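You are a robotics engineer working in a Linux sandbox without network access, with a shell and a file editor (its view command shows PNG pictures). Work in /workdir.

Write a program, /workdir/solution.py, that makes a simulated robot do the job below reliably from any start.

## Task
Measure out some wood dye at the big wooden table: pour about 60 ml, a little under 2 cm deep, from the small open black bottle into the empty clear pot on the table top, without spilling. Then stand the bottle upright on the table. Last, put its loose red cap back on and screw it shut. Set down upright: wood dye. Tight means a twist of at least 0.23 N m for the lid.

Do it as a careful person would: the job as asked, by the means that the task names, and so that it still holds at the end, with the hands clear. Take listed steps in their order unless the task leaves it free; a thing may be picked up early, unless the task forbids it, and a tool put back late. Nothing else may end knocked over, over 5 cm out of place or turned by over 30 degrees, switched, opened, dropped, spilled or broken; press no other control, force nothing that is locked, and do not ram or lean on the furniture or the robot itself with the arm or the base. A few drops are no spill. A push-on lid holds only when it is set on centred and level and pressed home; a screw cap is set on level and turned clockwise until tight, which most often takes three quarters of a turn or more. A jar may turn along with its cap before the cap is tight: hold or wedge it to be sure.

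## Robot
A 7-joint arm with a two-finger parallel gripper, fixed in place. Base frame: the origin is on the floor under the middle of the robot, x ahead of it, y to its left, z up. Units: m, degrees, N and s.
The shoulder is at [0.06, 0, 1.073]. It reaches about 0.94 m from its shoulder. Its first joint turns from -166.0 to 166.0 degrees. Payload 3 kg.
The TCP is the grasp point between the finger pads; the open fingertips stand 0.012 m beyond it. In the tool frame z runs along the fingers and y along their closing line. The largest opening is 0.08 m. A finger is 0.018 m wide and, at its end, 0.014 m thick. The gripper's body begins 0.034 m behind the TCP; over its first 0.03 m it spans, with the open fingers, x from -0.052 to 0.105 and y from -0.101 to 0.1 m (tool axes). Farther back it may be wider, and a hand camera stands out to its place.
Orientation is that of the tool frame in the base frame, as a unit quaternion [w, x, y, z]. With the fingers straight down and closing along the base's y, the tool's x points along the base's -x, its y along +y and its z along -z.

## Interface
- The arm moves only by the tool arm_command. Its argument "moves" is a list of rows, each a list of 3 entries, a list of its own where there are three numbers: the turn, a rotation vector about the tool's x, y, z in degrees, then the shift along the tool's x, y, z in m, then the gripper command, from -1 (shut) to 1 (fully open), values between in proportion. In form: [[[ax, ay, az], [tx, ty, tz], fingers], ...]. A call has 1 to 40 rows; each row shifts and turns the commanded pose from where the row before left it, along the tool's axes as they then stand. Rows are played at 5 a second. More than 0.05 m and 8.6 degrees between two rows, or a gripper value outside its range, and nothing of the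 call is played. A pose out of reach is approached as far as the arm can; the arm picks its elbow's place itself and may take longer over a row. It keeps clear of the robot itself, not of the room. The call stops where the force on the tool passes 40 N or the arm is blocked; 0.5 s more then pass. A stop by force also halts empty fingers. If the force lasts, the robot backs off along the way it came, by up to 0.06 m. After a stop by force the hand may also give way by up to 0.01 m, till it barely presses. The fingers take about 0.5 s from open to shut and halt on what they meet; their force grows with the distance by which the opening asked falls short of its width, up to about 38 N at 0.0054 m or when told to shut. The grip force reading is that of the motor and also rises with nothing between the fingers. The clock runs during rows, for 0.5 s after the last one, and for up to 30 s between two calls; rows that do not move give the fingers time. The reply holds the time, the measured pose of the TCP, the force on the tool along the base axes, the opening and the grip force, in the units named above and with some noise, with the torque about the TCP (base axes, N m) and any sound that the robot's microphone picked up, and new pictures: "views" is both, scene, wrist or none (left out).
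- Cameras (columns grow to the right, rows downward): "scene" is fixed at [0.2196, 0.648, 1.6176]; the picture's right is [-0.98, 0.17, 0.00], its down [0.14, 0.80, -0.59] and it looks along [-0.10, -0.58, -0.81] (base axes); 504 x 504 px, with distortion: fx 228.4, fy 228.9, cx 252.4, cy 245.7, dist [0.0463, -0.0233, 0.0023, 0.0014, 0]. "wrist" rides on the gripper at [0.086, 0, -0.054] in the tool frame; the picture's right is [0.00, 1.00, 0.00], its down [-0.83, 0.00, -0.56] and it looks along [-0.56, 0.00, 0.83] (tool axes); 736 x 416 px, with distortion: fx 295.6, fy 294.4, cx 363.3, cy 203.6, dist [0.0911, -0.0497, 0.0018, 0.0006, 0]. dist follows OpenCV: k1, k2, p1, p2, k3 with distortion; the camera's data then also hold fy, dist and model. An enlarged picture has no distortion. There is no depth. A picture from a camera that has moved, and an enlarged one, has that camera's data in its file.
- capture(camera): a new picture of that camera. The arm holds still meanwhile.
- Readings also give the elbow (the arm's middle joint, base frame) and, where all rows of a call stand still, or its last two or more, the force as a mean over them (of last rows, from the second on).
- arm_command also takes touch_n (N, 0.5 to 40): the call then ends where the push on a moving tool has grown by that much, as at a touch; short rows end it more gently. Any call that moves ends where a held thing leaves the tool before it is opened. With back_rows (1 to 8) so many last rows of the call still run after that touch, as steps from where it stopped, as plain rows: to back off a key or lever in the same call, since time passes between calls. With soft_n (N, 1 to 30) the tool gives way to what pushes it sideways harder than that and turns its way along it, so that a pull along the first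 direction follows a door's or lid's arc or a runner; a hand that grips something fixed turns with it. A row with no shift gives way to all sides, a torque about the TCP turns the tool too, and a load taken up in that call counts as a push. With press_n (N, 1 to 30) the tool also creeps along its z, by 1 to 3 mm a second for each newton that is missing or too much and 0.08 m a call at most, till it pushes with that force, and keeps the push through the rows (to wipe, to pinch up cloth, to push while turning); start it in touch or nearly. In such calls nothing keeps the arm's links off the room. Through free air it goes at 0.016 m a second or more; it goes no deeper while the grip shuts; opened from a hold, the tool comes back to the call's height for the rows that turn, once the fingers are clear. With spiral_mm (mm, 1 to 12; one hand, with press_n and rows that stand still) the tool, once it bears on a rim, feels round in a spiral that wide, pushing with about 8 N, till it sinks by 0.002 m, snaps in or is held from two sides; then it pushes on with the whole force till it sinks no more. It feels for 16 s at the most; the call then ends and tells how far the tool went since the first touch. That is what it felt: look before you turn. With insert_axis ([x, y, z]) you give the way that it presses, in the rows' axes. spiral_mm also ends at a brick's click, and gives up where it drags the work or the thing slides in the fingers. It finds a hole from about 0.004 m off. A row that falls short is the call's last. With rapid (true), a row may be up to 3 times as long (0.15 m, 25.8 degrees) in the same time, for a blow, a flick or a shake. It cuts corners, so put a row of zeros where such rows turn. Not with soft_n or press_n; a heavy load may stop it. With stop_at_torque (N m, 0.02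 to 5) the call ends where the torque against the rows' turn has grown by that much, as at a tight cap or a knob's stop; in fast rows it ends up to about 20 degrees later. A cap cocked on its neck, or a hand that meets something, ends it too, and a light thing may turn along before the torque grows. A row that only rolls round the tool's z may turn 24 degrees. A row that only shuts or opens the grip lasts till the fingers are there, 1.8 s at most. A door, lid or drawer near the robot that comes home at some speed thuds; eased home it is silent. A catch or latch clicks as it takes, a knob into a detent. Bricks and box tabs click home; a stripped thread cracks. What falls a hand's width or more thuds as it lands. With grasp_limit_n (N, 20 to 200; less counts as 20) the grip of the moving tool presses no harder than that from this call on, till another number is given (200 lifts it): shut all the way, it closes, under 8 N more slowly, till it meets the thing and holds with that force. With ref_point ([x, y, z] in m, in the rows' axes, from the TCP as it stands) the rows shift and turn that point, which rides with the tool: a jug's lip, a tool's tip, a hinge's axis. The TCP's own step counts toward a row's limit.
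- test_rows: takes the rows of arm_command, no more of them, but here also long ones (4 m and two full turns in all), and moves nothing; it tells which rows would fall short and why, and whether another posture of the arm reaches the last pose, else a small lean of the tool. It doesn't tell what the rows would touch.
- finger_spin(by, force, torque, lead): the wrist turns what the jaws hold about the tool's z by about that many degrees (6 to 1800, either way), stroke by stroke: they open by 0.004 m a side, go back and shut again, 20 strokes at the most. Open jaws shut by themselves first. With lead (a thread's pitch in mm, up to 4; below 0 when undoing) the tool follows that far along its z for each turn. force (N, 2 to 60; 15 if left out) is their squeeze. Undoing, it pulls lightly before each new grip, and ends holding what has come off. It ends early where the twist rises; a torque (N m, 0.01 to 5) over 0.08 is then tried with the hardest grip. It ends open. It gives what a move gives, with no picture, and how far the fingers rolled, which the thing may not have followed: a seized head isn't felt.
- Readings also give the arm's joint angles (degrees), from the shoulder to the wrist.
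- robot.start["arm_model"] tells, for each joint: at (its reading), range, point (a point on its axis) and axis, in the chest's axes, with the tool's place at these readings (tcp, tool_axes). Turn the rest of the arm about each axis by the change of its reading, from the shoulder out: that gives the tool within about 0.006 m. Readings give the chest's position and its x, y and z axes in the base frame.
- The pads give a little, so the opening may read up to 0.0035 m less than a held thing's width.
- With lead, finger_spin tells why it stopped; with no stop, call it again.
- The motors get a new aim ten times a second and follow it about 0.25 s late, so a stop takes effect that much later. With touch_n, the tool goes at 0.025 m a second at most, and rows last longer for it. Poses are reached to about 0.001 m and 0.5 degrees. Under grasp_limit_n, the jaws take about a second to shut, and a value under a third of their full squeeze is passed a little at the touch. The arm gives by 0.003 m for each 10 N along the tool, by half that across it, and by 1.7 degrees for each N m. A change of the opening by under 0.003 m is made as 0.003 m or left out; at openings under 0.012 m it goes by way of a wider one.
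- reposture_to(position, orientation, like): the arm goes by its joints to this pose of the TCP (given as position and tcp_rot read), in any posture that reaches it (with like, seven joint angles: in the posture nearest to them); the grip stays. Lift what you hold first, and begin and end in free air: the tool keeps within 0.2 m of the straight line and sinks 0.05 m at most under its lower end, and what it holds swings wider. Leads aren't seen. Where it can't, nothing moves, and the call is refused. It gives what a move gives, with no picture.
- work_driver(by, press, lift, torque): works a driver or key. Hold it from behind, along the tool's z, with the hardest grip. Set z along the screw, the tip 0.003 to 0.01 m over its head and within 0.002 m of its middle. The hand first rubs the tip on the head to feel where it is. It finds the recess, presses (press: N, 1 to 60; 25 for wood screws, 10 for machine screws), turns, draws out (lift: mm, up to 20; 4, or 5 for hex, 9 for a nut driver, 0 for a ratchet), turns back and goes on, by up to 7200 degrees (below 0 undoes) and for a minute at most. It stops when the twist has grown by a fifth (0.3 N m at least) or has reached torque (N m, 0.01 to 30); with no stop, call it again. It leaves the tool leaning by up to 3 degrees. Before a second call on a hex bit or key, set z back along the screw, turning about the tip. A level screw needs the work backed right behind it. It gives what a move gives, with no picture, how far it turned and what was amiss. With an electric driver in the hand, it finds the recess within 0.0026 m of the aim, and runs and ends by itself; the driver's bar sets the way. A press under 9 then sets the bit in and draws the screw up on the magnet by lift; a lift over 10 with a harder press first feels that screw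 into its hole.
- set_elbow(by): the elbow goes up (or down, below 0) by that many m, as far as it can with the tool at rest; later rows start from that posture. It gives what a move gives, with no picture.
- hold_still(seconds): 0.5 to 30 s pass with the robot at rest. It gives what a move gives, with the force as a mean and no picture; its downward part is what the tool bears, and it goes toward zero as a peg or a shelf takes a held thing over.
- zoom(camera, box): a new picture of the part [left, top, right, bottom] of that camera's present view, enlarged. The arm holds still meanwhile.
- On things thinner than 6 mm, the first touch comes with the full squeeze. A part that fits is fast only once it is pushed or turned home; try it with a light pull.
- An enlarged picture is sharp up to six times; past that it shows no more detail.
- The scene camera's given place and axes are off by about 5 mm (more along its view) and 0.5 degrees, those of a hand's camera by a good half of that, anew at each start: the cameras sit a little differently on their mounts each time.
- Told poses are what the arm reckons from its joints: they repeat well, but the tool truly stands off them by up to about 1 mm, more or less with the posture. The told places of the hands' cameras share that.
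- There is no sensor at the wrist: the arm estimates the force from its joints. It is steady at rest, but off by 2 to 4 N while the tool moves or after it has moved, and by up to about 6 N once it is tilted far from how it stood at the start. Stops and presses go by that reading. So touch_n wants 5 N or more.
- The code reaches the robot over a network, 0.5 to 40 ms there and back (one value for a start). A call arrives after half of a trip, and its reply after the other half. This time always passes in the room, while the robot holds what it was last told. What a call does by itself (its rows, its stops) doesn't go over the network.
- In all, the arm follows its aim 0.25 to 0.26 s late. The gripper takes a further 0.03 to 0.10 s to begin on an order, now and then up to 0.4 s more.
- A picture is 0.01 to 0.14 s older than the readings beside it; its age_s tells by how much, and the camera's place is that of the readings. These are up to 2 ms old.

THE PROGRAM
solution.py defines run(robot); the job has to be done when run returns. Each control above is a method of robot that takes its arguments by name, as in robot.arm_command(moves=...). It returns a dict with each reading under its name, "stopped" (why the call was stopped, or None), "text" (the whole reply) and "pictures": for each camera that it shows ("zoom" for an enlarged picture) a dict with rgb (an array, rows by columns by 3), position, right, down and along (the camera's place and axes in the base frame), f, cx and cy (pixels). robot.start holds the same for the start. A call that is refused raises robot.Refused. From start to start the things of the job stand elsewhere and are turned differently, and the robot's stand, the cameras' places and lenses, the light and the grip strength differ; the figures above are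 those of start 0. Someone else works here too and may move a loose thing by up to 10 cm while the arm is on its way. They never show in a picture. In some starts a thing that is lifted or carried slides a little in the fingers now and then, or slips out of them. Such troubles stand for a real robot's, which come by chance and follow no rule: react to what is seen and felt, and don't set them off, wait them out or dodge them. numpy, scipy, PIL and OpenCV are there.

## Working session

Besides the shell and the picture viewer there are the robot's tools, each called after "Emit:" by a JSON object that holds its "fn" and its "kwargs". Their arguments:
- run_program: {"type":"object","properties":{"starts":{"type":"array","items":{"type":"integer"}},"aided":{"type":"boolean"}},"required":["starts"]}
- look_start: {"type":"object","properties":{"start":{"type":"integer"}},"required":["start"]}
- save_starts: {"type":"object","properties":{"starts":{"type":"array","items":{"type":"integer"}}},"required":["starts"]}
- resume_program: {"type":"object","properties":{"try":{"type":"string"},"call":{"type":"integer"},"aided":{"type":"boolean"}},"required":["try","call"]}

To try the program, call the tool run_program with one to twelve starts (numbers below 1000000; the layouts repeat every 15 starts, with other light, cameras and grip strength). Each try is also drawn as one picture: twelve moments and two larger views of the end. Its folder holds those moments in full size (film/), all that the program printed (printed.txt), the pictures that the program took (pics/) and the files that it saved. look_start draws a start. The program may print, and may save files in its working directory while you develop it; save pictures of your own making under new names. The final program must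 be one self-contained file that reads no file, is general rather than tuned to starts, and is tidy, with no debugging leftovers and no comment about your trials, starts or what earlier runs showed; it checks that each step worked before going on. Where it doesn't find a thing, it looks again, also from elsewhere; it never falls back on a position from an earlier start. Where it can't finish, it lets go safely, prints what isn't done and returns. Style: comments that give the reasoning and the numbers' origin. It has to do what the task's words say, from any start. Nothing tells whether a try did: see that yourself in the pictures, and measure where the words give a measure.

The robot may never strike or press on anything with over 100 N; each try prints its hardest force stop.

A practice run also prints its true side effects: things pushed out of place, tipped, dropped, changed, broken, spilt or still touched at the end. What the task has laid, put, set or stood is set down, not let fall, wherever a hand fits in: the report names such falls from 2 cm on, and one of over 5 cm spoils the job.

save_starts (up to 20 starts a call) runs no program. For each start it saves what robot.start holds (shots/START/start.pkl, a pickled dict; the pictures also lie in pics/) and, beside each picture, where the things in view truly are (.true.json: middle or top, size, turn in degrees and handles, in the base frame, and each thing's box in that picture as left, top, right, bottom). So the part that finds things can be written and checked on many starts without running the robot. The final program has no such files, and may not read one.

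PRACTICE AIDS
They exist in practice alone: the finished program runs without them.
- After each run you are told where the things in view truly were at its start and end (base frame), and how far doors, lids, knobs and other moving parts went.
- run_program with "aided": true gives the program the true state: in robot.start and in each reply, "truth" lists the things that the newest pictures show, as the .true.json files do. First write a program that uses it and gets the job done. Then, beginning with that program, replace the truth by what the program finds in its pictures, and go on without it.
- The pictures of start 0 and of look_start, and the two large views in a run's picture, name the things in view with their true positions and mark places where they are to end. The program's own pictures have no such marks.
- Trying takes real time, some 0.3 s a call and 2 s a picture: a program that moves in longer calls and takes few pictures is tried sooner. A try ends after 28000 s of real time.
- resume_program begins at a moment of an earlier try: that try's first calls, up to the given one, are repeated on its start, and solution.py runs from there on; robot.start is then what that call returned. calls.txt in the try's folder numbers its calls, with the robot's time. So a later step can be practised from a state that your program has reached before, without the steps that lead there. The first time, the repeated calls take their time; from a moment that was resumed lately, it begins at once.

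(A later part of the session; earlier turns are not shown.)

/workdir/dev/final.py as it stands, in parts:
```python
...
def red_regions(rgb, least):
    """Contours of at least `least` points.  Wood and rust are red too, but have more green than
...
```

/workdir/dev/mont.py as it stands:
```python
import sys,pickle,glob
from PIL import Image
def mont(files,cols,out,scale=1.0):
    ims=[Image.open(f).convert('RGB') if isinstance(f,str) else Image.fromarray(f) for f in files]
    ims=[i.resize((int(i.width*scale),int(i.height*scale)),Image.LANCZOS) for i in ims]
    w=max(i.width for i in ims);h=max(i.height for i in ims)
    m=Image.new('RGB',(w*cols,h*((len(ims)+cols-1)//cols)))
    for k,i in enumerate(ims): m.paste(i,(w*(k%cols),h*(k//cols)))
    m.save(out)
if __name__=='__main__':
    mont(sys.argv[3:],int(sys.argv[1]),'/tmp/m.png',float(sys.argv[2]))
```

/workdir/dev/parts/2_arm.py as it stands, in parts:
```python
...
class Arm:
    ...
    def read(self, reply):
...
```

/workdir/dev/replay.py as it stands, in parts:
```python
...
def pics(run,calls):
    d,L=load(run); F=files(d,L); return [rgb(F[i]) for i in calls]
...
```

Emit:
{"fn": "run_program", "kwargs": {"starts": [102,109,108,113,114,115,116,117], "aided": true}}

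```text
start 102: the program ran to its end; ended at 523 s after 386 calls; force stops 2, the hardest at 43 N; side effects: none; picture: runs/028_start102/film.png
truly, at the start (base frame, m): wood dye bottle middle [0.68, 0.092, 0.944], turned 169.0 degrees; odds pot middle [0.61, -0.162, 0.912], turned -113.0 degrees; main table top [0.932, -0.285, 0.87], turned -90.0 degrees; rag middle [0.649, 0.296, 0.872], its own corners [[0.685, 0.403, 0.871], [0.58, 0.384, 0.871], [0.617, 0.19, 0.871], [0.717, 0.222, 0.871]], 100% lying open; lid middle [0.63, -0.02, 0.878], turned -180.0 degrees
truly, at the end (base frame, m): wood dye bottle middle [0.684, 0.106, 0.944], turned -11.0 degrees; odds pot middle [0.61, -0.162, 0.912], turned -113.0 degrees; main table top [0.932, -0.285, 0.87], turned -90.0 degrees; lid middle [0.684, 0.106, 1.014], turned -2.0 degrees; release spray can middle [0.72, -0.05, 0.945], turned 150.0 degrees; work cap middle [0.941, 0.248, 1.076]; rag middle [0.788, 0.25, 0.895], its own corners [[0.786, 0.204, 0.871], [0.678, 0.285, 0.878], [0.715, 0.23, 0.924], [0.867, 0.155, 0.876]], 16% lying open; rag middle [0.853, 0.058, 0.892], its own corners [[0.857, -0.025, 0.871], [0.743, 0.036, 0.871], [0.811, 0.105, 0.878], [0.915, -0.002, 0.877]], 23% lying open; rag middle [0.649, 0.296, 0.872], its own corners [[0.685, 0.403, 0.871], [0.58, 0.384, 0.871], [0.617, 0.19, 0.871], [0.717, 0.222, 0.871]], 100% lying open; bench vice jaw middle [0.962, 0.321, 1.006], slid to 0.0 (shut -0.014, open 0.036)
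truly, parts that move: bench vice jaw slides from -14 (shut) to 36 (open) mm: 0 at the start, 0 to 0 on the way, 0 at the end; bench vice screw turns from -1260 (shut) to 3240 (open) degrees: 0 at the start, 0 to 0 on the way, 0 at the end
Setback: the bottle has slid in the fingers.
The pot holds 63 ml.
The cap stood on the rim.
The cap stood on the rim.
Done.

start 109: the program ran to its end; ended at 363 s after 260 calls; force stops 2, the hardest at 41 N; side effects: none; picture: runs/028_start109/film.png
truly, at the start (base frame, m): wood dye bottle middle [0.426, 0.376, 0.944], turned 113.0 degrees; odds pot middle [0.623, 0.202, 0.912], turned -12.0 degrees; main table top [0.896, 0.352, 0.87], turned -45.0 degrees; lid middle [0.495, 0.325, 0.878], turned -135.0 degrees; release spray can middle [0.58, 0.368, 0.945], turned -165.0 degrees
truly, at the end (base frame, m): wood dye bottle middle [0.443, 0.419, 0.944], turned -13.0 degrees; odds pot middle [0.623, 0.202, 0.912], turned -12.0 degrees; main table top [0.896, 0.352, 0.87], turned -45.0 degrees; lid middle [0.443, 0.419, 1.014], turned 4.0 degrees; release spray can middle [0.58, 0.368, 0.945], turned -165.0 degrees; work cap middle [0.525, 0.735, 1.076]; rag middle [0.597, 0.538, 0.892], its own corners [[0.659, 0.483, 0.871], [0.535, 0.444, 0.871], [0.535, 0.541, 0.878], [0.684, 0.54, 0.877]], 23% lying open; rag middle [0.416, 0.628, 0.895], its own corners [[0.447, 0.594, 0.871], [0.314, 0.575, 0.878], [0.378, 0.562, 0.924], [0.539, 0.617, 0.876]], 16% lying open; rag middle [0.285, 0.562, 0.872], its own corners [[0.235, 0.663, 0.871], [0.174, 0.575, 0.871], [0.338, 0.465, 0.871], [0.386, 0.558, 0.871]], 100% lying open; bench vice jaw middle [0.489, 0.801, 1.006], slid to 0.0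 (shut -0.014, open 0.036)
truly, parts that move: bench vice jaw slides from -14 (shut) to 36 (open) mm: 0 at the start, 0 to 0 on the way, 0 at the end; bench vice screw turns from -1260 (shut) to 3240 (open) degrees: 0 at the start, 0 to 0 on the way, 0 at the end
The pot holds 63 ml.
Done.

start 108: the program ran to its end; ended at 472 s after 354 calls; force stops 2, the hardest at 43 N; side effects: none; picture: runs/028_start108/film.png
truly, at the start (base frame, m): wood dye bottle middle [0.458, 0.477, 0.944], turned -177.0 degrees; odds pot middle [0.61, 0.265, 0.912], turned -18.0 degrees; main table top [0.896, 0.422, 0.87], turned -45.0 degrees
truly, at the end (base frame, m): wood dye bottle middle [0.478, 0.495, 0.944], turned 8.0 degrees; odds pot middle [0.61, 0.265, 0.912], turned -18.0 degrees; main table top [0.896, 0.422, 0.87], turned -45.0 degrees; lid middle [0.478, 0.495, 1.014], turned -27.0 degrees; release spray can middle [0.58, 0.438, 0.945], turned -165.0 degrees; work cap middle [0.525, 0.805, 1.076]; rag middle [0.597, 0.608, 0.892], its own corners [[0.659, 0.553, 0.871], [0.535, 0.515, 0.871], [0.535, 0.612, 0.878], [0.684, 0.611, 0.877]], 23% lying open; rag middle [0.416, 0.699, 0.895], its own corners [[0.447, 0.665, 0.871], [0.314, 0.646, 0.878], [0.378, 0.633, 0.924], [0.539, 0.688, 0.876]], 16% lying open; rag middle [0.285, 0.633, 0.872], its own corners [[0.235, 0.734, 0.871], [0.174, 0.646, 0.871], [0.338, 0.535, 0.871], [0.386, 0.628, 0.871]], 100% lying open; round file middle [0.817, 0.534, 0.884], turned -50.0 degrees; sanding block middle [0.785, 0.417, 0.886], turned -40.0 degrees
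truly, parts that move: bench vice jaw slides from -14 (shut) to 36 (open) mm: 0 at the start, 0 to 0 on the way, 0 at the end
Setback: the bottle has slid in the fingers.
The pot holds 66 ml.
Done.

start 113: the program ran to its end; ended at 365 s after 260 calls; force stops 2, the hardest at 42 N; side effects: none; picture: runs/028_start113/film.png
truly, at the start (base frame, m): wood dye bottle middle [0.438, 0.502, 0.944], turned -17.0 degrees; odds pot middle [0.645, 0.26, 0.912], turned 121.0 degrees; main table top [0.896, 0.422, 0.87], turned -45.0 degrees; lid middle [0.495, 0.396, 0.878], turned -135.0 degrees; release spray can middle [0.58, 0.438, 0.945], turned -165.0 degrees
truly, at the end (base frame, m): wood dye bottle middle [0.447, 0.507, 0.944], turned 163.0 degrees; odds pot middle [0.645, 0.26, 0.912], turned 121.0 degrees; main table top [0.896, 0.422, 0.87], turned -45.0 degrees; lid middle [0.447, 0.507, 1.014], turned -29.0 degrees; release spray can middle [0.58, 0.438, 0.945], turned -165.0 degrees; work cap middle [0.525, 0.805, 1.076]; rag middle [0.597, 0.608, 0.892], its own corners [[0.659, 0.553, 0.871], [0.535, 0.515, 0.871], [0.535, 0.612, 0.878], [0.684, 0.611, 0.877]], 23% lying open; rag middle [0.416, 0.699, 0.895], its own corners [[0.447, 0.665, 0.871], [0.314, 0.646, 0.878], [0.378, 0.633, 0.924], [0.539, 0.688, 0.876]], 16% lying open; rag middle [0.285, 0.633, 0.872], its own corners [[0.235, 0.734, 0.871], [0.174, 0.646, 0.871], [0.338, 0.535, 0.871], [0.386, 0.628, 0.871]], 100% lying open; bench vice jaw middle [0.489, 0.872, 1.006], slid to 0.0 (shut -0.014, open 0.036)
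truly, parts that move: bench vice jaw slides from -14 (shut) to 36 (open) mm: 0 at the start, 0 to 0 on the way, 0 at the end; bench vice screw turns from -1260 (shut) to 3240 (open) degrees: 0 at the start, 0 to 0 on the way, 0 at the end
The pot holds 62 ml.
Done.

start 114: the program ran to its end; ended at 368 s after 261 calls; force stops 2, the hardest at 41 N; side effects: none; picture: runs/028_start114/film.png
truly, at the start (base frame, m): wood dye bottle middle [0.38, 0.511, 0.944], turned -169.0 degrees; odds pot middle [0.542, 0.264, 0.912], turned 130.0 degrees; main table top [0.826, 0.422, 0.87], turned -45.0 degrees; release spray can middle [0.509, 0.438, 0.945], turned -165.0 degrees; lid middle [0.424, 0.396, 0.878], turned -135.0 degrees; brass plate middle [0.686, 0.177, 0.873], turned -50.0 degrees; rusty steel bar middle [0.679, 0.311, 0.876], turned -65.0 degrees
truly, at the end (base frame, m): wood dye bottle middle [0.385, 0.517, 0.944], turned 46.0 degrees; odds pot middle [0.542, 0.264, 0.912], turned 129.0 degrees; main table top [0.826, 0.422, 0.87], turned -45.0 degrees; lid middle [0.385, 0.517, 1.014], turned 15.0 degrees; release spray can middle [0.509, 0.438, 0.945], turned -165.0 degrees; work cap middle [0.454, 0.805, 1.076]; rag middle [0.527, 0.608, 0.892], its own corners [[0.588, 0.553, 0.871], [0.464, 0.515, 0.871], [0.464, 0.612, 0.878], [0.613, 0.611, 0.877]], 23% lying open; rag middle [0.345, 0.699, 0.895], its own corners [[0.376, 0.665, 0.871], [0.243, 0.646, 0.878], [0.307, 0.633, 0.924], [0.468, 0.688, 0.876]], 16% lying open; rag middle [0.214, 0.633, 0.872], its own corners [[0.164, 0.734, 0.871], [0.103, 0.646, 0.871], [0.267, 0.535, 0.871], [0.315, 0.628, 0.871]], 100% lying open
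truly, parts that move: bench vice jaw slides from -14 (shut) to 36 (open) mm: 0 at the start, 0 to 0 on the way, 0 at the end
The pot holds 62 ml.
Done.

start 115: the program ran to its end; ended at 365 s after 254 calls; force stops 2, the hardest at 44 N; side effects: none; picture: runs/028_start115/film.png
truly, at the start (base frame, m): wood dye bottle middle [0.475, 0.529, 0.944], turned 151.0 degrees; odds pot middle [0.696, 0.266, 0.912], turned -72.0 degrees; main table top [0.932, 0.458, 0.87], turned -45.0 degrees; release spray can middle [0.615, 0.474, 0.945], turned -165.0 degrees; lid middle [0.53, 0.431, 0.878], turned -135.0 degrees
truly, at the end (base frame, m): wood dye bottle middle [0.471, 0.537, 0.944], turned -47.0 degrees; odds pot middle [0.696, 0.266, 0.912], turned -72.0 degrees; main table top [0.932, 0.458, 0.87], turned -45.0 degrees; lid middle [0.471, 0.537, 1.014], turned 24.0 degrees; release spray can middle [0.615, 0.474, 0.945], turned -165.0 degrees; work cap middle [0.56, 0.841, 1.076]; rag middle [0.633, 0.644, 0.892], its own corners [[0.694, 0.589, 0.871], [0.57, 0.551, 0.871], [0.57, 0.647, 0.878], [0.719, 0.646, 0.877]], 23% lying open; rag middle [0.451, 0.734, 0.895], its own corners [[0.482, 0.7, 0.871], [0.349, 0.681, 0.878], [0.413, 0.668, 0.924], [0.574, 0.723, 0.876]], 16% lying open; rag middle [0.32, 0.668, 0.872], its own corners [[0.27, 0.77, 0.871], [0.21, 0.681, 0.871], [0.373, 0.571, 0.871], [0.421, 0.664, 0.871]], 100% lying open; bench vice jaw middle [0.524, 0.907, 1.006], slid to 0.0 (shut -0.014, open 0.036)
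truly, parts that move: bench vice jaw slides from -14 (shut) to 36 (open) mm: 0 at the start, 0 to 0 on the way, 0 at the end; bench vice screw turns from -1260 (shut) to 3240 (open) degrees: 0 at the start, 0 to 0 on the way, 0 at the end
The pot holds 61 ml.
Done.

start 116: the program ran to its end; ended at 421 s after 298 calls; force stops 2, the hardest at 43 N; side effects: none; picture: runs/028_start116/film.png
truly, at the start (base frame, m): wood dye bottle middle [0.442, 0.472, 0.944], turned -78.0 degrees; odds pot middle [0.616, 0.197, 0.912], turned -31.0 degrees; main table top [0.861, 0.387, 0.87], turned -45.0 degrees; rag middle [0.249, 0.597, 0.872], its own corners [[0.2, 0.699, 0.871], [0.139, 0.611, 0.871], [0.302, 0.5, 0.871], [0.35, 0.593, 0.871]], 100% lying open; rag middle [0.38, 0.664, 0.895], its own corners [[0.411, 0.63, 0.871], [0.279, 0.61, 0.878], [0.342, 0.598, 0.924], [0.504, 0.652, 0.876]], 16% lying open; work cap middle [0.49, 0.77, 1.076]; lid middle [0.46, 0.361, 0.878], turned -135.0 degrees; release spray can middle [0.544, 0.403, 0.945], turned -165.0 degrees
truly, at the end (base frame, m): wood dye bottle middle [0.443, 0.479, 0.944], turned 86.0 degrees; odds pot middle [0.616, 0.197, 0.912], turned -31.0 degrees; main table top [0.861, 0.387, 0.87], turned -45.0 degrees; lid middle [0.443, 0.479, 1.014], turned -41.0 degrees; release spray can middle [0.544, 0.403, 0.945], turned -165.0 degrees; work cap middle [0.49, 0.77, 1.076]; rag middle [0.562, 0.573, 0.892], its own corners [[0.623, 0.518, 0.871], [0.5, 0.48, 0.871], [0.5, 0.577, 0.878], [0.649, 0.575, 0.877]], 23% lying open; rag middle [0.38, 0.664, 0.895], its own corners [[0.411, 0.63, 0.871], [0.279, 0.61, 0.878], [0.342, 0.598, 0.924], [0.504, 0.652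, 0.876]], 16% lying open; rag middle [0.249, 0.597, 0.872], its own corners [[0.2, 0.699, 0.871], [0.139, 0.611, 0.871], [0.302, 0.5, 0.871], [0.35, 0.593, 0.871]], 100% lying open; bench vice jaw middle [0.453, 0.837, 1.006], slid to 0.0 (shut -0.014, open 0.036); round file middle [0.782, 0.499, 0.884], turned -50.0 degrees
truly, parts that move: bench vice jaw slides from -14 (shut) to 36 (open) mm: 0 at the start, 0 to 0 on the way, 0 at the end; bench vice screw turns from -1260 (shut) to 3240 (open) degrees: 0 at the start, 0 to 0 on the way, 0 at the end
The pot holds 64 ml.
Done.

start 117: the program ran to its end; ended at 381 s after 274 calls; force stops 2, the hardest at 41 N; side effects: none; picture: runs/028_start117/film.png
truly, at the start (base frame, m): wood dye bottle middle [0.68, 0.092, 0.944], turned 169.0 degrees; odds pot middle [0.61, -0.162, 0.912], turned -113.0 degrees; main table top [0.932, -0.285, 0.87], turned -90.0 degrees
truly, at the end (base frame, m): wood dye bottle middle [0.678, 0.106, 0.944], turned 16.0 degrees; odds pot middle [0.61, -0.162, 0.912], turned -113.0 degrees; main table top [0.932, -0.285, 0.87], turned -90.0 degrees; lid middle [0.678, 0.106, 1.014], turned 36.0 degrees; release spray can middle [0.72, -0.05, 0.945], turned 150.0 degrees; work cap middle [0.941, 0.248, 1.076]; rag middle [0.788, 0.25, 0.895], its own corners [[0.786, 0.204, 0.871], [0.679, 0.284, 0.878], [0.715, 0.23, 0.924], [0.867, 0.155, 0.876]], 16% lying open; rag middle [0.853, 0.057, 0.892], its own corners [[0.857, -0.025, 0.871], [0.743, 0.036, 0.871], [0.811, 0.104, 0.878], [0.915, -0.002, 0.877]], 23% lying open; rag middle [0.649, 0.296, 0.872], its own corners [[0.685, 0.403, 0.871], [0.58, 0.383, 0.871], [0.617, 0.19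, 0.871], [0.717, 0.221, 0.871]], 100% lying open; bench vice jaw middle [0.962, 0.321, 1.006], slid to 0.0 (shut -0.014, open 0.036)
truly, parts that move: bench vice jaw slides from -14 (shut) to 36 (open) mm: 0 at the start, 0 to 0 on the way, 0 at the end; bench vice screw turns from -1260 (shut) to 3240 (open) degrees: 0 at the start, 0 to 0 on the way, 0 at the end
The pot holds 65 ml.
The cap stood on the rim.
Done.
```

```bash
cd /workdir; python3 dev/ev.py 028 | cut -c1-230; python3 - <<'E'
import glob,re,numpy as np
num=lambda s:[float(x) for x in re.findall(r'-?\d+\.?\d*(?:e[-+]?\d+)?',s)]
for d in sorted(glob.glob('/workdir/runs/028_*')):
    N=open(d+'/notes.txt').read().splitlines()
    print(d[-3:],'lean',' '.join('%.1f'%num(n.split('collar')[1])[3] if 'None' not in n else '-' for n in N if 'held_collar' in n))
    print('    ',' '.join(n.split(' ',2)[2][:22] for n in N if n.split()[1] in('locate','held_cap_edge','take_cap','seat_cap')))
E
```

```text
028_start102 | ml 19.6@82.28/82.24 62.9@86.58/86.66 | rip 2.6 2.7 7.0 max 2.7 | seat 0.1761 0.1758 0.1581 | total [246, 259, 259] | twist 0.24 0.19 | #116 tip_to SETBACK the bottle has slid in the fingers | #116 pour_dye SETBACK t
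028_start108 | ml 13.5@85.25/85.17 65.8@90.46/90.56 | rip 2.7 2.6 8.4 max 3.1 | seat 0.1528 | total [245, 257, 258] | twist 0.16 0.22 | #73 pour_dye SETBACK the bottle has slid in the fingers
028_start109 | ml 36.2@83.37/83.34 62.9@86.07/85.84 | rip 3.1 3.1 10.0 max 3.1 | seat 0.1536 | total [244, 258, 258] | twist 0.17 0.18
028_start113 | ml 21.7@83.01/82.82 62.2@86.99/86.78 | rip 1.5 2.0 7.8 max 4.4 | seat 0.1532 | total [245, 257, 257] | twist 0.21 0.17
028_start114 | ml 23.1@83.3/83.23 61.5@87.29/87.06 | rip 1.9 2.1 9.4 max 2.5 | seat 0.1527 | total [246, 257, 259] | twist 0.16 0.15
028_start115 | ml 23.1@81.77/81.8 60.8@85.78/85.61 | rip 2.0 2.0 9.2 max 5.4 | seat 0.153 | total [245, 259, 259] | twist 0.15 0.17
028_start116 | ml 56.5@90.13/90.22 64.3@91.08/90.77 | rip 9.0 12.7 11.6 max 12.7 | seat 0.1529 | total [244, 257, 258] | twist 0.18 0.16
028_start117 | ml 27.9@83.56/83.54 65.1@87.12/87.01 | rip 2.1 2.4 12.3 max 2.4 | seat 0.1757 0.1538 | total [245, 257, 257] | twist 0.17 0.18
102 lean -0.0 -0.2 1.0 1.0 1.0 0.9 4.1 8.1 5.2 -0.6 -0.4 1.0 0.7 0.7 1.1 0.7 0.9 0.9 0.9 0.8 0.8 0.4
     -0.194 0.0346 [ 0.4 -0. ] [-0.7 -0.5] 15.8 19.8 False 0.1761 -189.7 [0.4 0.6] [-0.4 -0.5] 19.8 19.6 False 0.1758 -189.6 [0.  0.4] [-0.5  0.1] 19.6 27.6 True 0.1581 -188.6
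108 lean -0.0 0.3 8.3 7.1 0.6 0.4 0.2 0.5 0.4 0.5 0.5 0.6 0.6 0.9 0.4 0.6 0.3 0.5 0.6 0.5 0.6 0.2
     -0.3059 0.0347 [0.1 0.8] [0.1 0.3] 15 16.2 True 0.1528 -189.8
109 lean -0.9 0.8 0.8 0.7 0.5 0.5 0.8 0.2 0.0 0.1 1.0 1.1 1.4 1.3 1.1 1.2 0.1
     -0.5496 0.0342 [ 0.7 -0.2] [-3.5 -1.4] 15.2 15.6 True 0.1536 -194.2
113 lean 0.2 -0.1 0.3 0.6 0.6 0.2 0.4 0.2 0.4 0.4 0.4 0.3 0.3 0.4 0.3 0.9 0.1
     0.02944 0.0346 [-0.   0.2] [ 0.7 -0.4] 15 23.4 True 0.1532 -190.7
114 lean -0.3 0.2 0.3 0.4 0.4 0.7 0.3 0.5 0.2 0.4 0.4 0.4 0.4 0.3 0.5 0.5 0.2
     -0.4453 0.0347 [-0.1  0.2] [0.1 0.1] 14.6 23 True 0.1527 -191.9
115 lean 0.4 -0.1 0.1 -0.0 0.0 0.1 0.1 0.2 0.1 0.2 0.2 0.1 0.2 0.0 0.3 -0.1
     -0.7696 0.0344 [ 0. -0.] [ 0.5 -0.6] 14.6 14.6 True 0.153 -188.2
116 lean 0.4 0.0 0.1 0.1 0.2 0.4 0.2 0.5 0.3 0.6 0.3 0.4 0.5 0.6 0.3 0.7 0.8 0.7 0.4 0.6 0.1
     0.8618 0.0347 [-0.1  0.1] [ 0.2 -0.7] 15 15.4 True 0.1529 -192.1
117 lean -0.1 -0.5 0.6 0.5 0.5 0.4 0.5 0.1 0.4 0.4 0.5 0.5 0.5 0.5 0.4 - 0.0
     0.4772 0.0345 [-0.1  0.2] [-0.5 -0.5] 15.6 15.4 False 0.1757 -189.5 [0.4 0.4] [-0.3 -0.3] 15.4 23.8 True 0.1538 -188.7
```

```bash
cd /workdir; grep "ripple\|tip_to\|liquid" runs/028_start116/notes.txt | cut -d' ' -f1,2,3 | tr '\n' ';'; python3 - <<'E'
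exec(open('/workdir/dev/replay.py').read())
def idx(run,k): return [int(n.split()[0][1:]) for n in open('/workdir/runs/%s/notes.txt'%run) if n.split()[1]==k]
a=pics('028_start116',idx('028_start116','ripple')[-7:-1])
b=[pics(r,[idx(r,'held_cap_edge')[k]])[0] for r,k in (('028_start113',1),('028_start114',1),('028_start117',1),('028_start117',3),('028_start102',3),('028_start102',5))]
def mid(im): w=im.shape[1]; return cv2.resize(im[:,w//2-208:w//2+208],(330,330))
for im in b:
    c,m=red_regions(im,100); cv2.drawContours(im,c,-1,(0,255,0),1)
mont([mid(x) for x in a+b],6,'/tmp/m.png',1)
E
```

```text
#69 liquid_depth None;#81 tip_to 68;#83 ripple 4.466;#87 tip_to 70;#89 ripple 3.656;#93 tip_to 72;#95 ripple 3.211;#103 liquid_depth None;#115 tip_to 73.89;#117 ripple 3.612;#121 tip_to 75.89;#123 ripple 3.659;#127 tip_to 77.89;#129 ripple 3.614;#137 liquid_depth None;#149 tip_to 79.97;#151 ripple 3.927;#155 tip_to 81.97;#157 ripple 4.027;#161 tip_to 83.97;#163 ripple 6.724;#171 liquid_depth None;#183 tip_to 86.13;#185 ripple 9.029;#189 tip_to 88.13;#191 ripple 12.74;#195 tip_to 90.13;#197 ripple 11.61;#205 liquid_depth 56.57;#217 tip_to 91.08;#224 liquid_depth 64.39;
```

View /tmp/m.png

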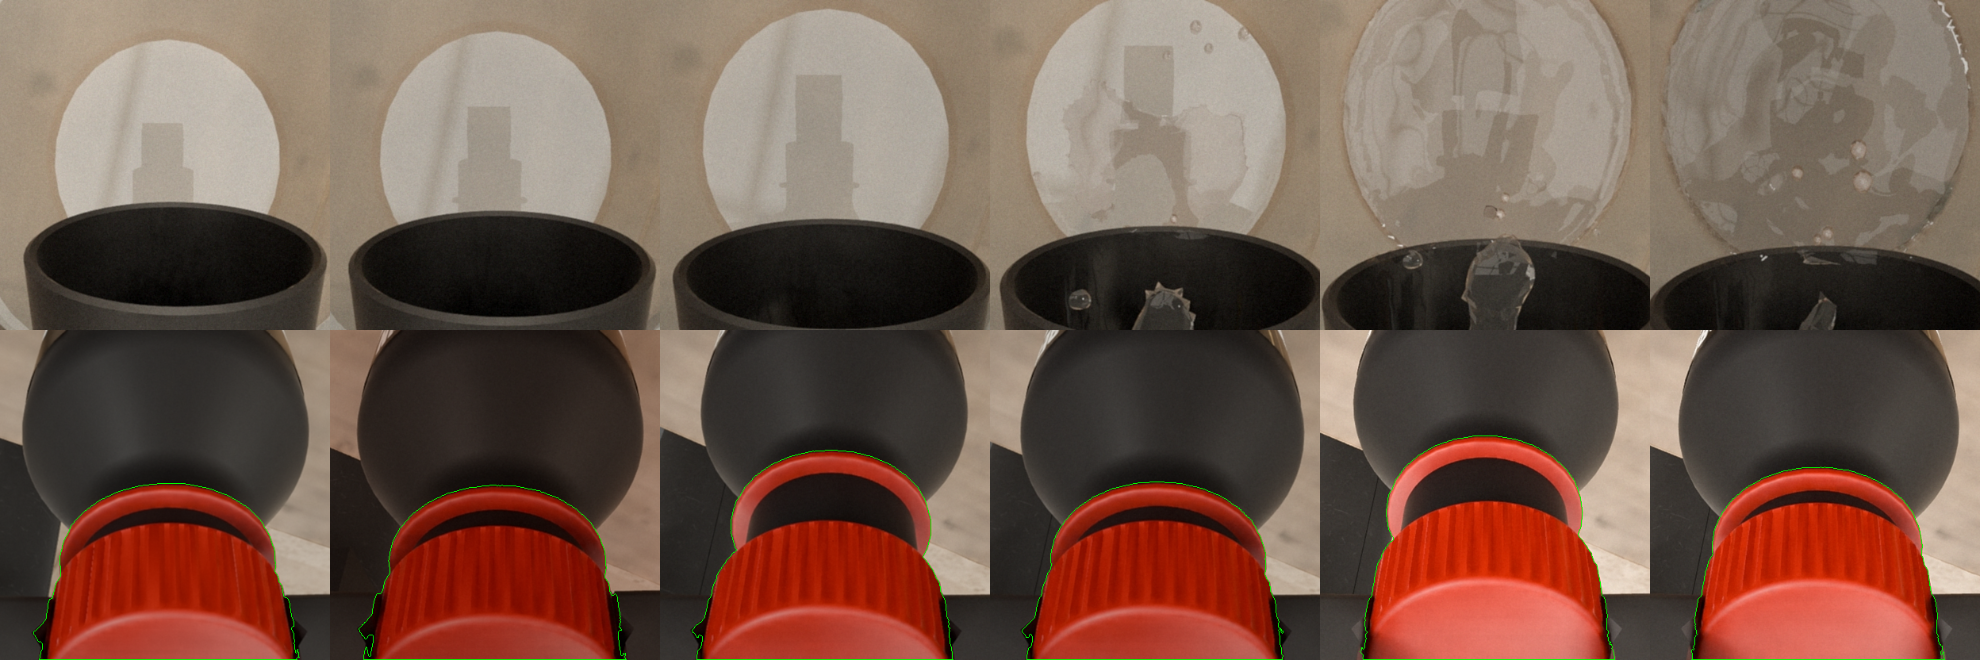

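```bash
cd /workdir/dev; wc -l parts/*; cat parts/1_head.py parts/2_arm.py
```

```text
  163 parts/1_head.py
  116 parts/2_arm.py
  369 parts/3_pictures.py
  134 parts/4_eye.py
  510 parts/5_job.py
 1292 total
"""Pour 60 ml of wood dye into the clear pot, stand the bottle on the table, screw its cap on.

Everything is found with the wrist camera.  The bottle is known by the red collar on its neck,
the cap by being a red disc, the pot by the circles of its floor and rim.  The red discs also
serve to calibrate the camera's mount and the table's height, and pairs of overhead pictures give
a height map against which the hand's paths are checked.

Units: m, degrees, N, ml.  A pose is (place of the TCP, tool axes as the columns of a matrix).
"""
from collections import namedtuple
from contextlib import suppress
from itertools import combinations

import cv2
import numpy as np
from scipy import ndimage
from scipy.optimize import brentq, least_squares
from scipy.spatial.transform import Rotation

# ------------------------------------------------------------------------------------ the things

# A red part as a short upright cylinder: its radius, half its thickness, the height of its middle
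# over the table, and whether it shows as a ring.  All sizes of things are measured from pictures.
Disc = namedtuple("Disc", "radius half height hollow")
COLLAR = Disc(0.0180, 0.0006, 0.1309, True)
CAP = Disc(0.0179, 0.0073, 0.0080, False)
CAP_ON_BOTTLE = Disc(0.0180, 0.0105, 0.1408, False)     # cap and collar merge into one red shape

BOTTLE_RADIUS, NECK_RADIUS, BOTTLE_HEIGHT = 0.030, 0.015, 0.148
SHOULDER = (0.097, 0.123)           # heights between which the body narrows to the neck
CAP_HEIGHT = 0.016
POT_HEIGHT, POT_FLOOR = 0.084, 0.003                    # heights of the rim and the inner floor
POT_FLOOR_RADIUS, POT_RIM_RADII = 0.0327, (0.037, 0.040)

WANTED_ML, TOLERANCE_ML = 60, 2     # 60 ml stand 17.4 mm deep in this pot

# ------------------------------------------------------------------------------------- the robot

SHOULDER_XY, SHOULDER_Z = np.array([0.06, 0.0]), 1.073
UP = np.array([0.0, 0.0, 1.0])
FINGERTIP = 0.012                   # beyond the TCP
OVERHEAD_PITCH = 56                 # the camera leans by 34 degrees: so it looks straight down

# Gripper commands; -1 to 1 is an opening of 0 to 0.08.
OPEN, SHUT = 1.0, -1.0
ROUND_CAP = 0.4                     # 0.056: 10 mm of play on each side of the cap
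ON_CAP = -0.7                       # 0.012: both fingertips stand on the cap's top

BOTTLE_GRIP = 0.080                 # on the straight body, and with the wrist clear of the table
CAP_GRIP = FINGERTIP + 0.003        # fingertips 3 mm over the table, and later over the collar


def hand_boxes(opening):
    """The hand in the tool frame, as boxes: low corner, high corner, and a rounding added to them."""
    half = opening / 2
    return [((-0.012, -half - 0.016, -0.012), (0.012, half + 0.016, FINGERTIP), 0),     # fingers
            ((-0.012, -half - 0.040, -0.034), (0.012, half + 0.040, -0.012), 0),        # their roots
            ((-0.032, -0.102, -0.110), (0.032, 0.102, -0.034), 0),                      # body
            ((-0.052, -0.024, -0.110), (0.105, 0.024, -0.034), 0),                      # camera stem
            ((0, 0, -0.260), (0, 0, -0.165), 0.055)]                                    # wrist


EMPTY_HAND = hand_boxes(0.080)
HAND_AT_CAP = hand_boxes(0.056)
HAND_WITH_BOTTLE = hand_boxes(0.060) + [
    ((-BOTTLE_GRIP, -0.028, -0.028), (SHOULDER[0] - BOTTLE_GRIP, 0.028, 0.028), 0),
    ((0.0, -0.018, -0.018), (BOTTLE_HEIGHT - BOTTLE_GRIP, 0.018, 0.018), 0)]


class Setback(Exception):
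    """A step did not work, or the room is not as it was last seen."""


def require(condition, trouble):
    if not condition:
        raise Setback(trouble)


# -------------------------------------------------------------------------------------- geometry

def heading(way):
    return np.array([np.cos(np.radians(way)), np.sin(np.radians(way)), 0.0])


def bearing(point):
    """The direction in which the shoulder sees a point."""
    x, y = point[:2] - SHOULDER_XY
    return np.degrees(np.arctan2(y, x))


def reach(point):
    return np.linalg.norm(point[:2] - SHOULDER_XY)


def within_reach(point, farthest):
    return point - max(0, reach(point) - farthest) * heading(bearing(point))


def apart(a, b):
    """Distance as seen from above."""
    return np.linalg.norm(np.asarray(a)[..., :2] - np.asarray(b)[..., :2], axis=-1)


def at_height(point, z):
    return np.array([point[0], point[1], z])


def tool_axes(way, pitch):
    """Fingers pointing along `way`, `pitch` below level, closing level, the camera above them."""
    cos, sin = np.cos(np.radians(pitch)), np.sin(np.radians(pitch))
    x, z = heading(way) * sin + UP * cos, heading(way) * cos - UP * sin
    return np.column_stack([x, np.cross(z, x), z])


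def fingers_down(point, roll):
    """Tool axes over `point` for which the wrist's last joint stands at about `roll`."""
    return tool_axes(bearing(point) + 180 - roll, 90)


def turned(vector):
    return cv2.Rodrigues(np.asarray(vector, float))[0]


def turn_between(a, b):
    """The rotation vector, in the axes a, that takes a to b."""
    return Rotation.from_matrix(a.T @ b).as_rotvec()


def plan_grid(middle, half, cell, along=(1.0, 0.0)):
    """Points of a level grid; the columns run along `along`."""
    x = np.append(along[:2], 0) / np.hypot(*along[:2])
    i, j = np.meshgrid(np.arange(-half[0], half[0], cell), np.arange(-half[1], half[1], cell))
    return middle + i[..., None] * x + j[..., None] * np.cross(UP, x)


def circle(radius, z, ways=np.arange(0, 360, 5)):
    angles = np.radians(ways)
    return np.stack(np.broadcast_arrays(radius * np.cos(angles), radius * np.sin(angles), z), -1)


def upright_cylinder(foot, radius, height):
    return np.concatenate([foot + circle(radius, z, np.arange(0, 360, 15))
                           for z in np.arange(height, 0, -0.015)])


def kept_ml(tilt):
    """What stays in the bottle at this tilt: the part of its inside that lies below the lip."""
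    z, step = np.linspace(0.002, BOTTLE_HEIGHT, 600, retstep=True)
    radius = np.interp(z, SHOULDER, (BOTTLE_RADIUS, NECK_RADIUS)) - 0.001       # less the wall
    # Each slice is cut by the liquid's surface in a chord, this many radii off its middle.
    chord = np.clip((radius[-1] - (BOTTLE_HEIGHT - z) / np.tan(np.radians(tilt))) / radius, -1, 1)
    return np.sum(radius ** 2 * (np.arccos(chord) - chord * np.sqrt(1 - chord ** 2))) * step * 1e6


def pot_radius(depth):
    return np.interp(depth, (0, POT_HEIGHT - POT_FLOOR), (POT_FLOOR_RADIUS, POT_RIM_RADII[0]))


def pot_ml(depth):
    low, high = pot_radius(0), pot_radius(depth)
    return np.pi * depth * (low ** 2 + low * high + high ** 2) / 3 * 1e6


# --------------------------------------------------------------------------------------- the arm

class Arm:
    """Turns poses into rows, and keeps the latest readings."""

    def __init__(self, robot):
        self.robot = robot
        self.grip = OPEN
        self.read(robot.start)
        self.aim = self.place, self.axes        # rows count from the commanded pose

    def read(self, reply):
        w, x, y, z = reply["tcp_rot"]
        self.place = np.array(reply["position"])
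        self.axes = Rotation.from_quat([x, y, z, w]).as_matrix()
        self.push = reply["contact_force"][2]
        self.twist = reply["moment"][2]
        self.gap = reply["finger_gap"]
        self.roll = reply["joint angles"][6]
        self.stopped = reply["stopped"]

    def wait(self, seconds=0.5):
        self.read(self.robot.hold_still(seconds=seconds))

    def play(self, rows, **options):
        for first in range(0, len(rows), 40):
            self.read(self.robot.arm_command(moves=rows[first:first + 40], **options))
            if self.stopped:
                self.aim = self.place, self.axes
                require("left the tool" not in self.stopped, "what the hand held slipped out")
                return

    def fingers(self, grip):
        self.grip = grip
        self.play([[[0, 0, 0], [0, 0, 0], grip]])

    def holds(self, radius):
        """The pads give, so the opening reads up to 3.5 mm less than the thing's width."""
        return self.grip == SHUT and -0.005 < self.gap - 2 * radius < 0.002

    def rows_through(self, poses, step, turn):
        rows = []
        place, axes = self.aim
        for next_place, next_axes in poses:
            shift, rotation = next_place - place, turn_between(axes, next_axes)
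            count = 1 + int(max(np.linalg.norm(shift) / step,
                                np.degrees(np.linalg.norm(rotation)) / turn))
            for _ in range(count):
                rows.append([np.degrees(rotation / count).tolist(),
                             (shift @ axes / count).tolist(), self.grip])
                axes = axes @ turned(rotation / count)
            place = next_place
        return rows

    def move(self, *poses, step=0.03, turn=7.0):
        """Go through the poses in straight lines, by at most `step` and `turn` in a row."""
        self.play(self.rows_through(poses, step, turn))
        require(not self.stopped, f"the arm was stopped ({self.stopped})")
        place, axes = poses[-1]
        off, askew = self.place - place, turn_between(axes, self.axes)
        if np.linalg.norm(off) > 0.006 or np.linalg.norm(askew) > np.radians(3):
            self.aim = self.place, self.axes
            raise Setback("the arm fell short of a pose")
        # Leaning a little to the reading keeps the reckoned aim from drifting off the real one.
        self.aim = place + 0.3 * off, axes @ turned(0.3 * askew)

    def withdraw(self, place, step):
        """Go towards a place as far as the arm can."""
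        self.play(self.rows_through([(place, self.aim[1])], step, 1.0))
        self.aim = self.place, self.axes

    def touch_down(self, lowest, step=0.001, force=6):
        """Sink till something bears, and tell whether it did.  The force reading is off by up to
        4 N in motion, so 6 N is about the lightest touch that can be trusted."""
        end = at_height(self.aim[0], lowest), self.aim[1]
        self.play(self.rows_through([end], step, 1.0), touch_n=force)
        if not self.stopped:
            self.aim = end
        return bool(self.stopped)

    def wind(self, place, roll):
        """With the fingers down, go to `place` while the last joint winds round to `roll`."""
        start, way = self.aim[0], np.degrees(np.arctan2(*self.aim[1][1::-1, 0]))
        turn = self.roll - roll + bearing(place) - bearing(start)
        self.move(*[(start + (place - start) * share, tool_axes(way + turn * share, 90))
                    for share in (1 / 3, 2 / 3, 1)])

    def rise(self, z, step=0.03):
        if z > self.aim[0][2]:
            self.move((at_height(self.aim[0], z), self.aim[1]), step=step)

    def screw(self, angle, sink, rows, **options):
        """Turn clockwise about the fingers and advance along them."""
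        self.play([[[0, 0, angle / rows], [0, 0, sink / rows], self.grip]] * rows, **options)

    def swing(self, place, axes, like):
        """Change to the posture nearest to the joint angles `like`, in free air."""
        x, y, z, w = Rotation.from_matrix(axes).as_quat().tolist()
        self.read(self.robot.reposture_to(position=place.tolist(), orientation=[w, x, y, z],
                                          like=[float(angle) for angle in like]))
        self.aim = self.place, self.axes
        require(not self.stopped, f"the arm was stopped ({self.stopped})")
        self.move((place, axes))

    # The postures keep every joint well inside its range for the moves that follow them.

    def swing_down(self, place, roll):
        self.swing(place, fingers_down(place, roll), [bearing(place), 0, 0, 105, 0, 75, roll])

    def swing_overhead(self, place, axes):
        self.swing(place, axes, [bearing(place), -15, 0, 125, -15, 35, -165])

    def swing_level(self, place, axes):
        self.swing(place, axes, [bearing(place) - 25, -10, 30, 135, -120, 55, -40])
```

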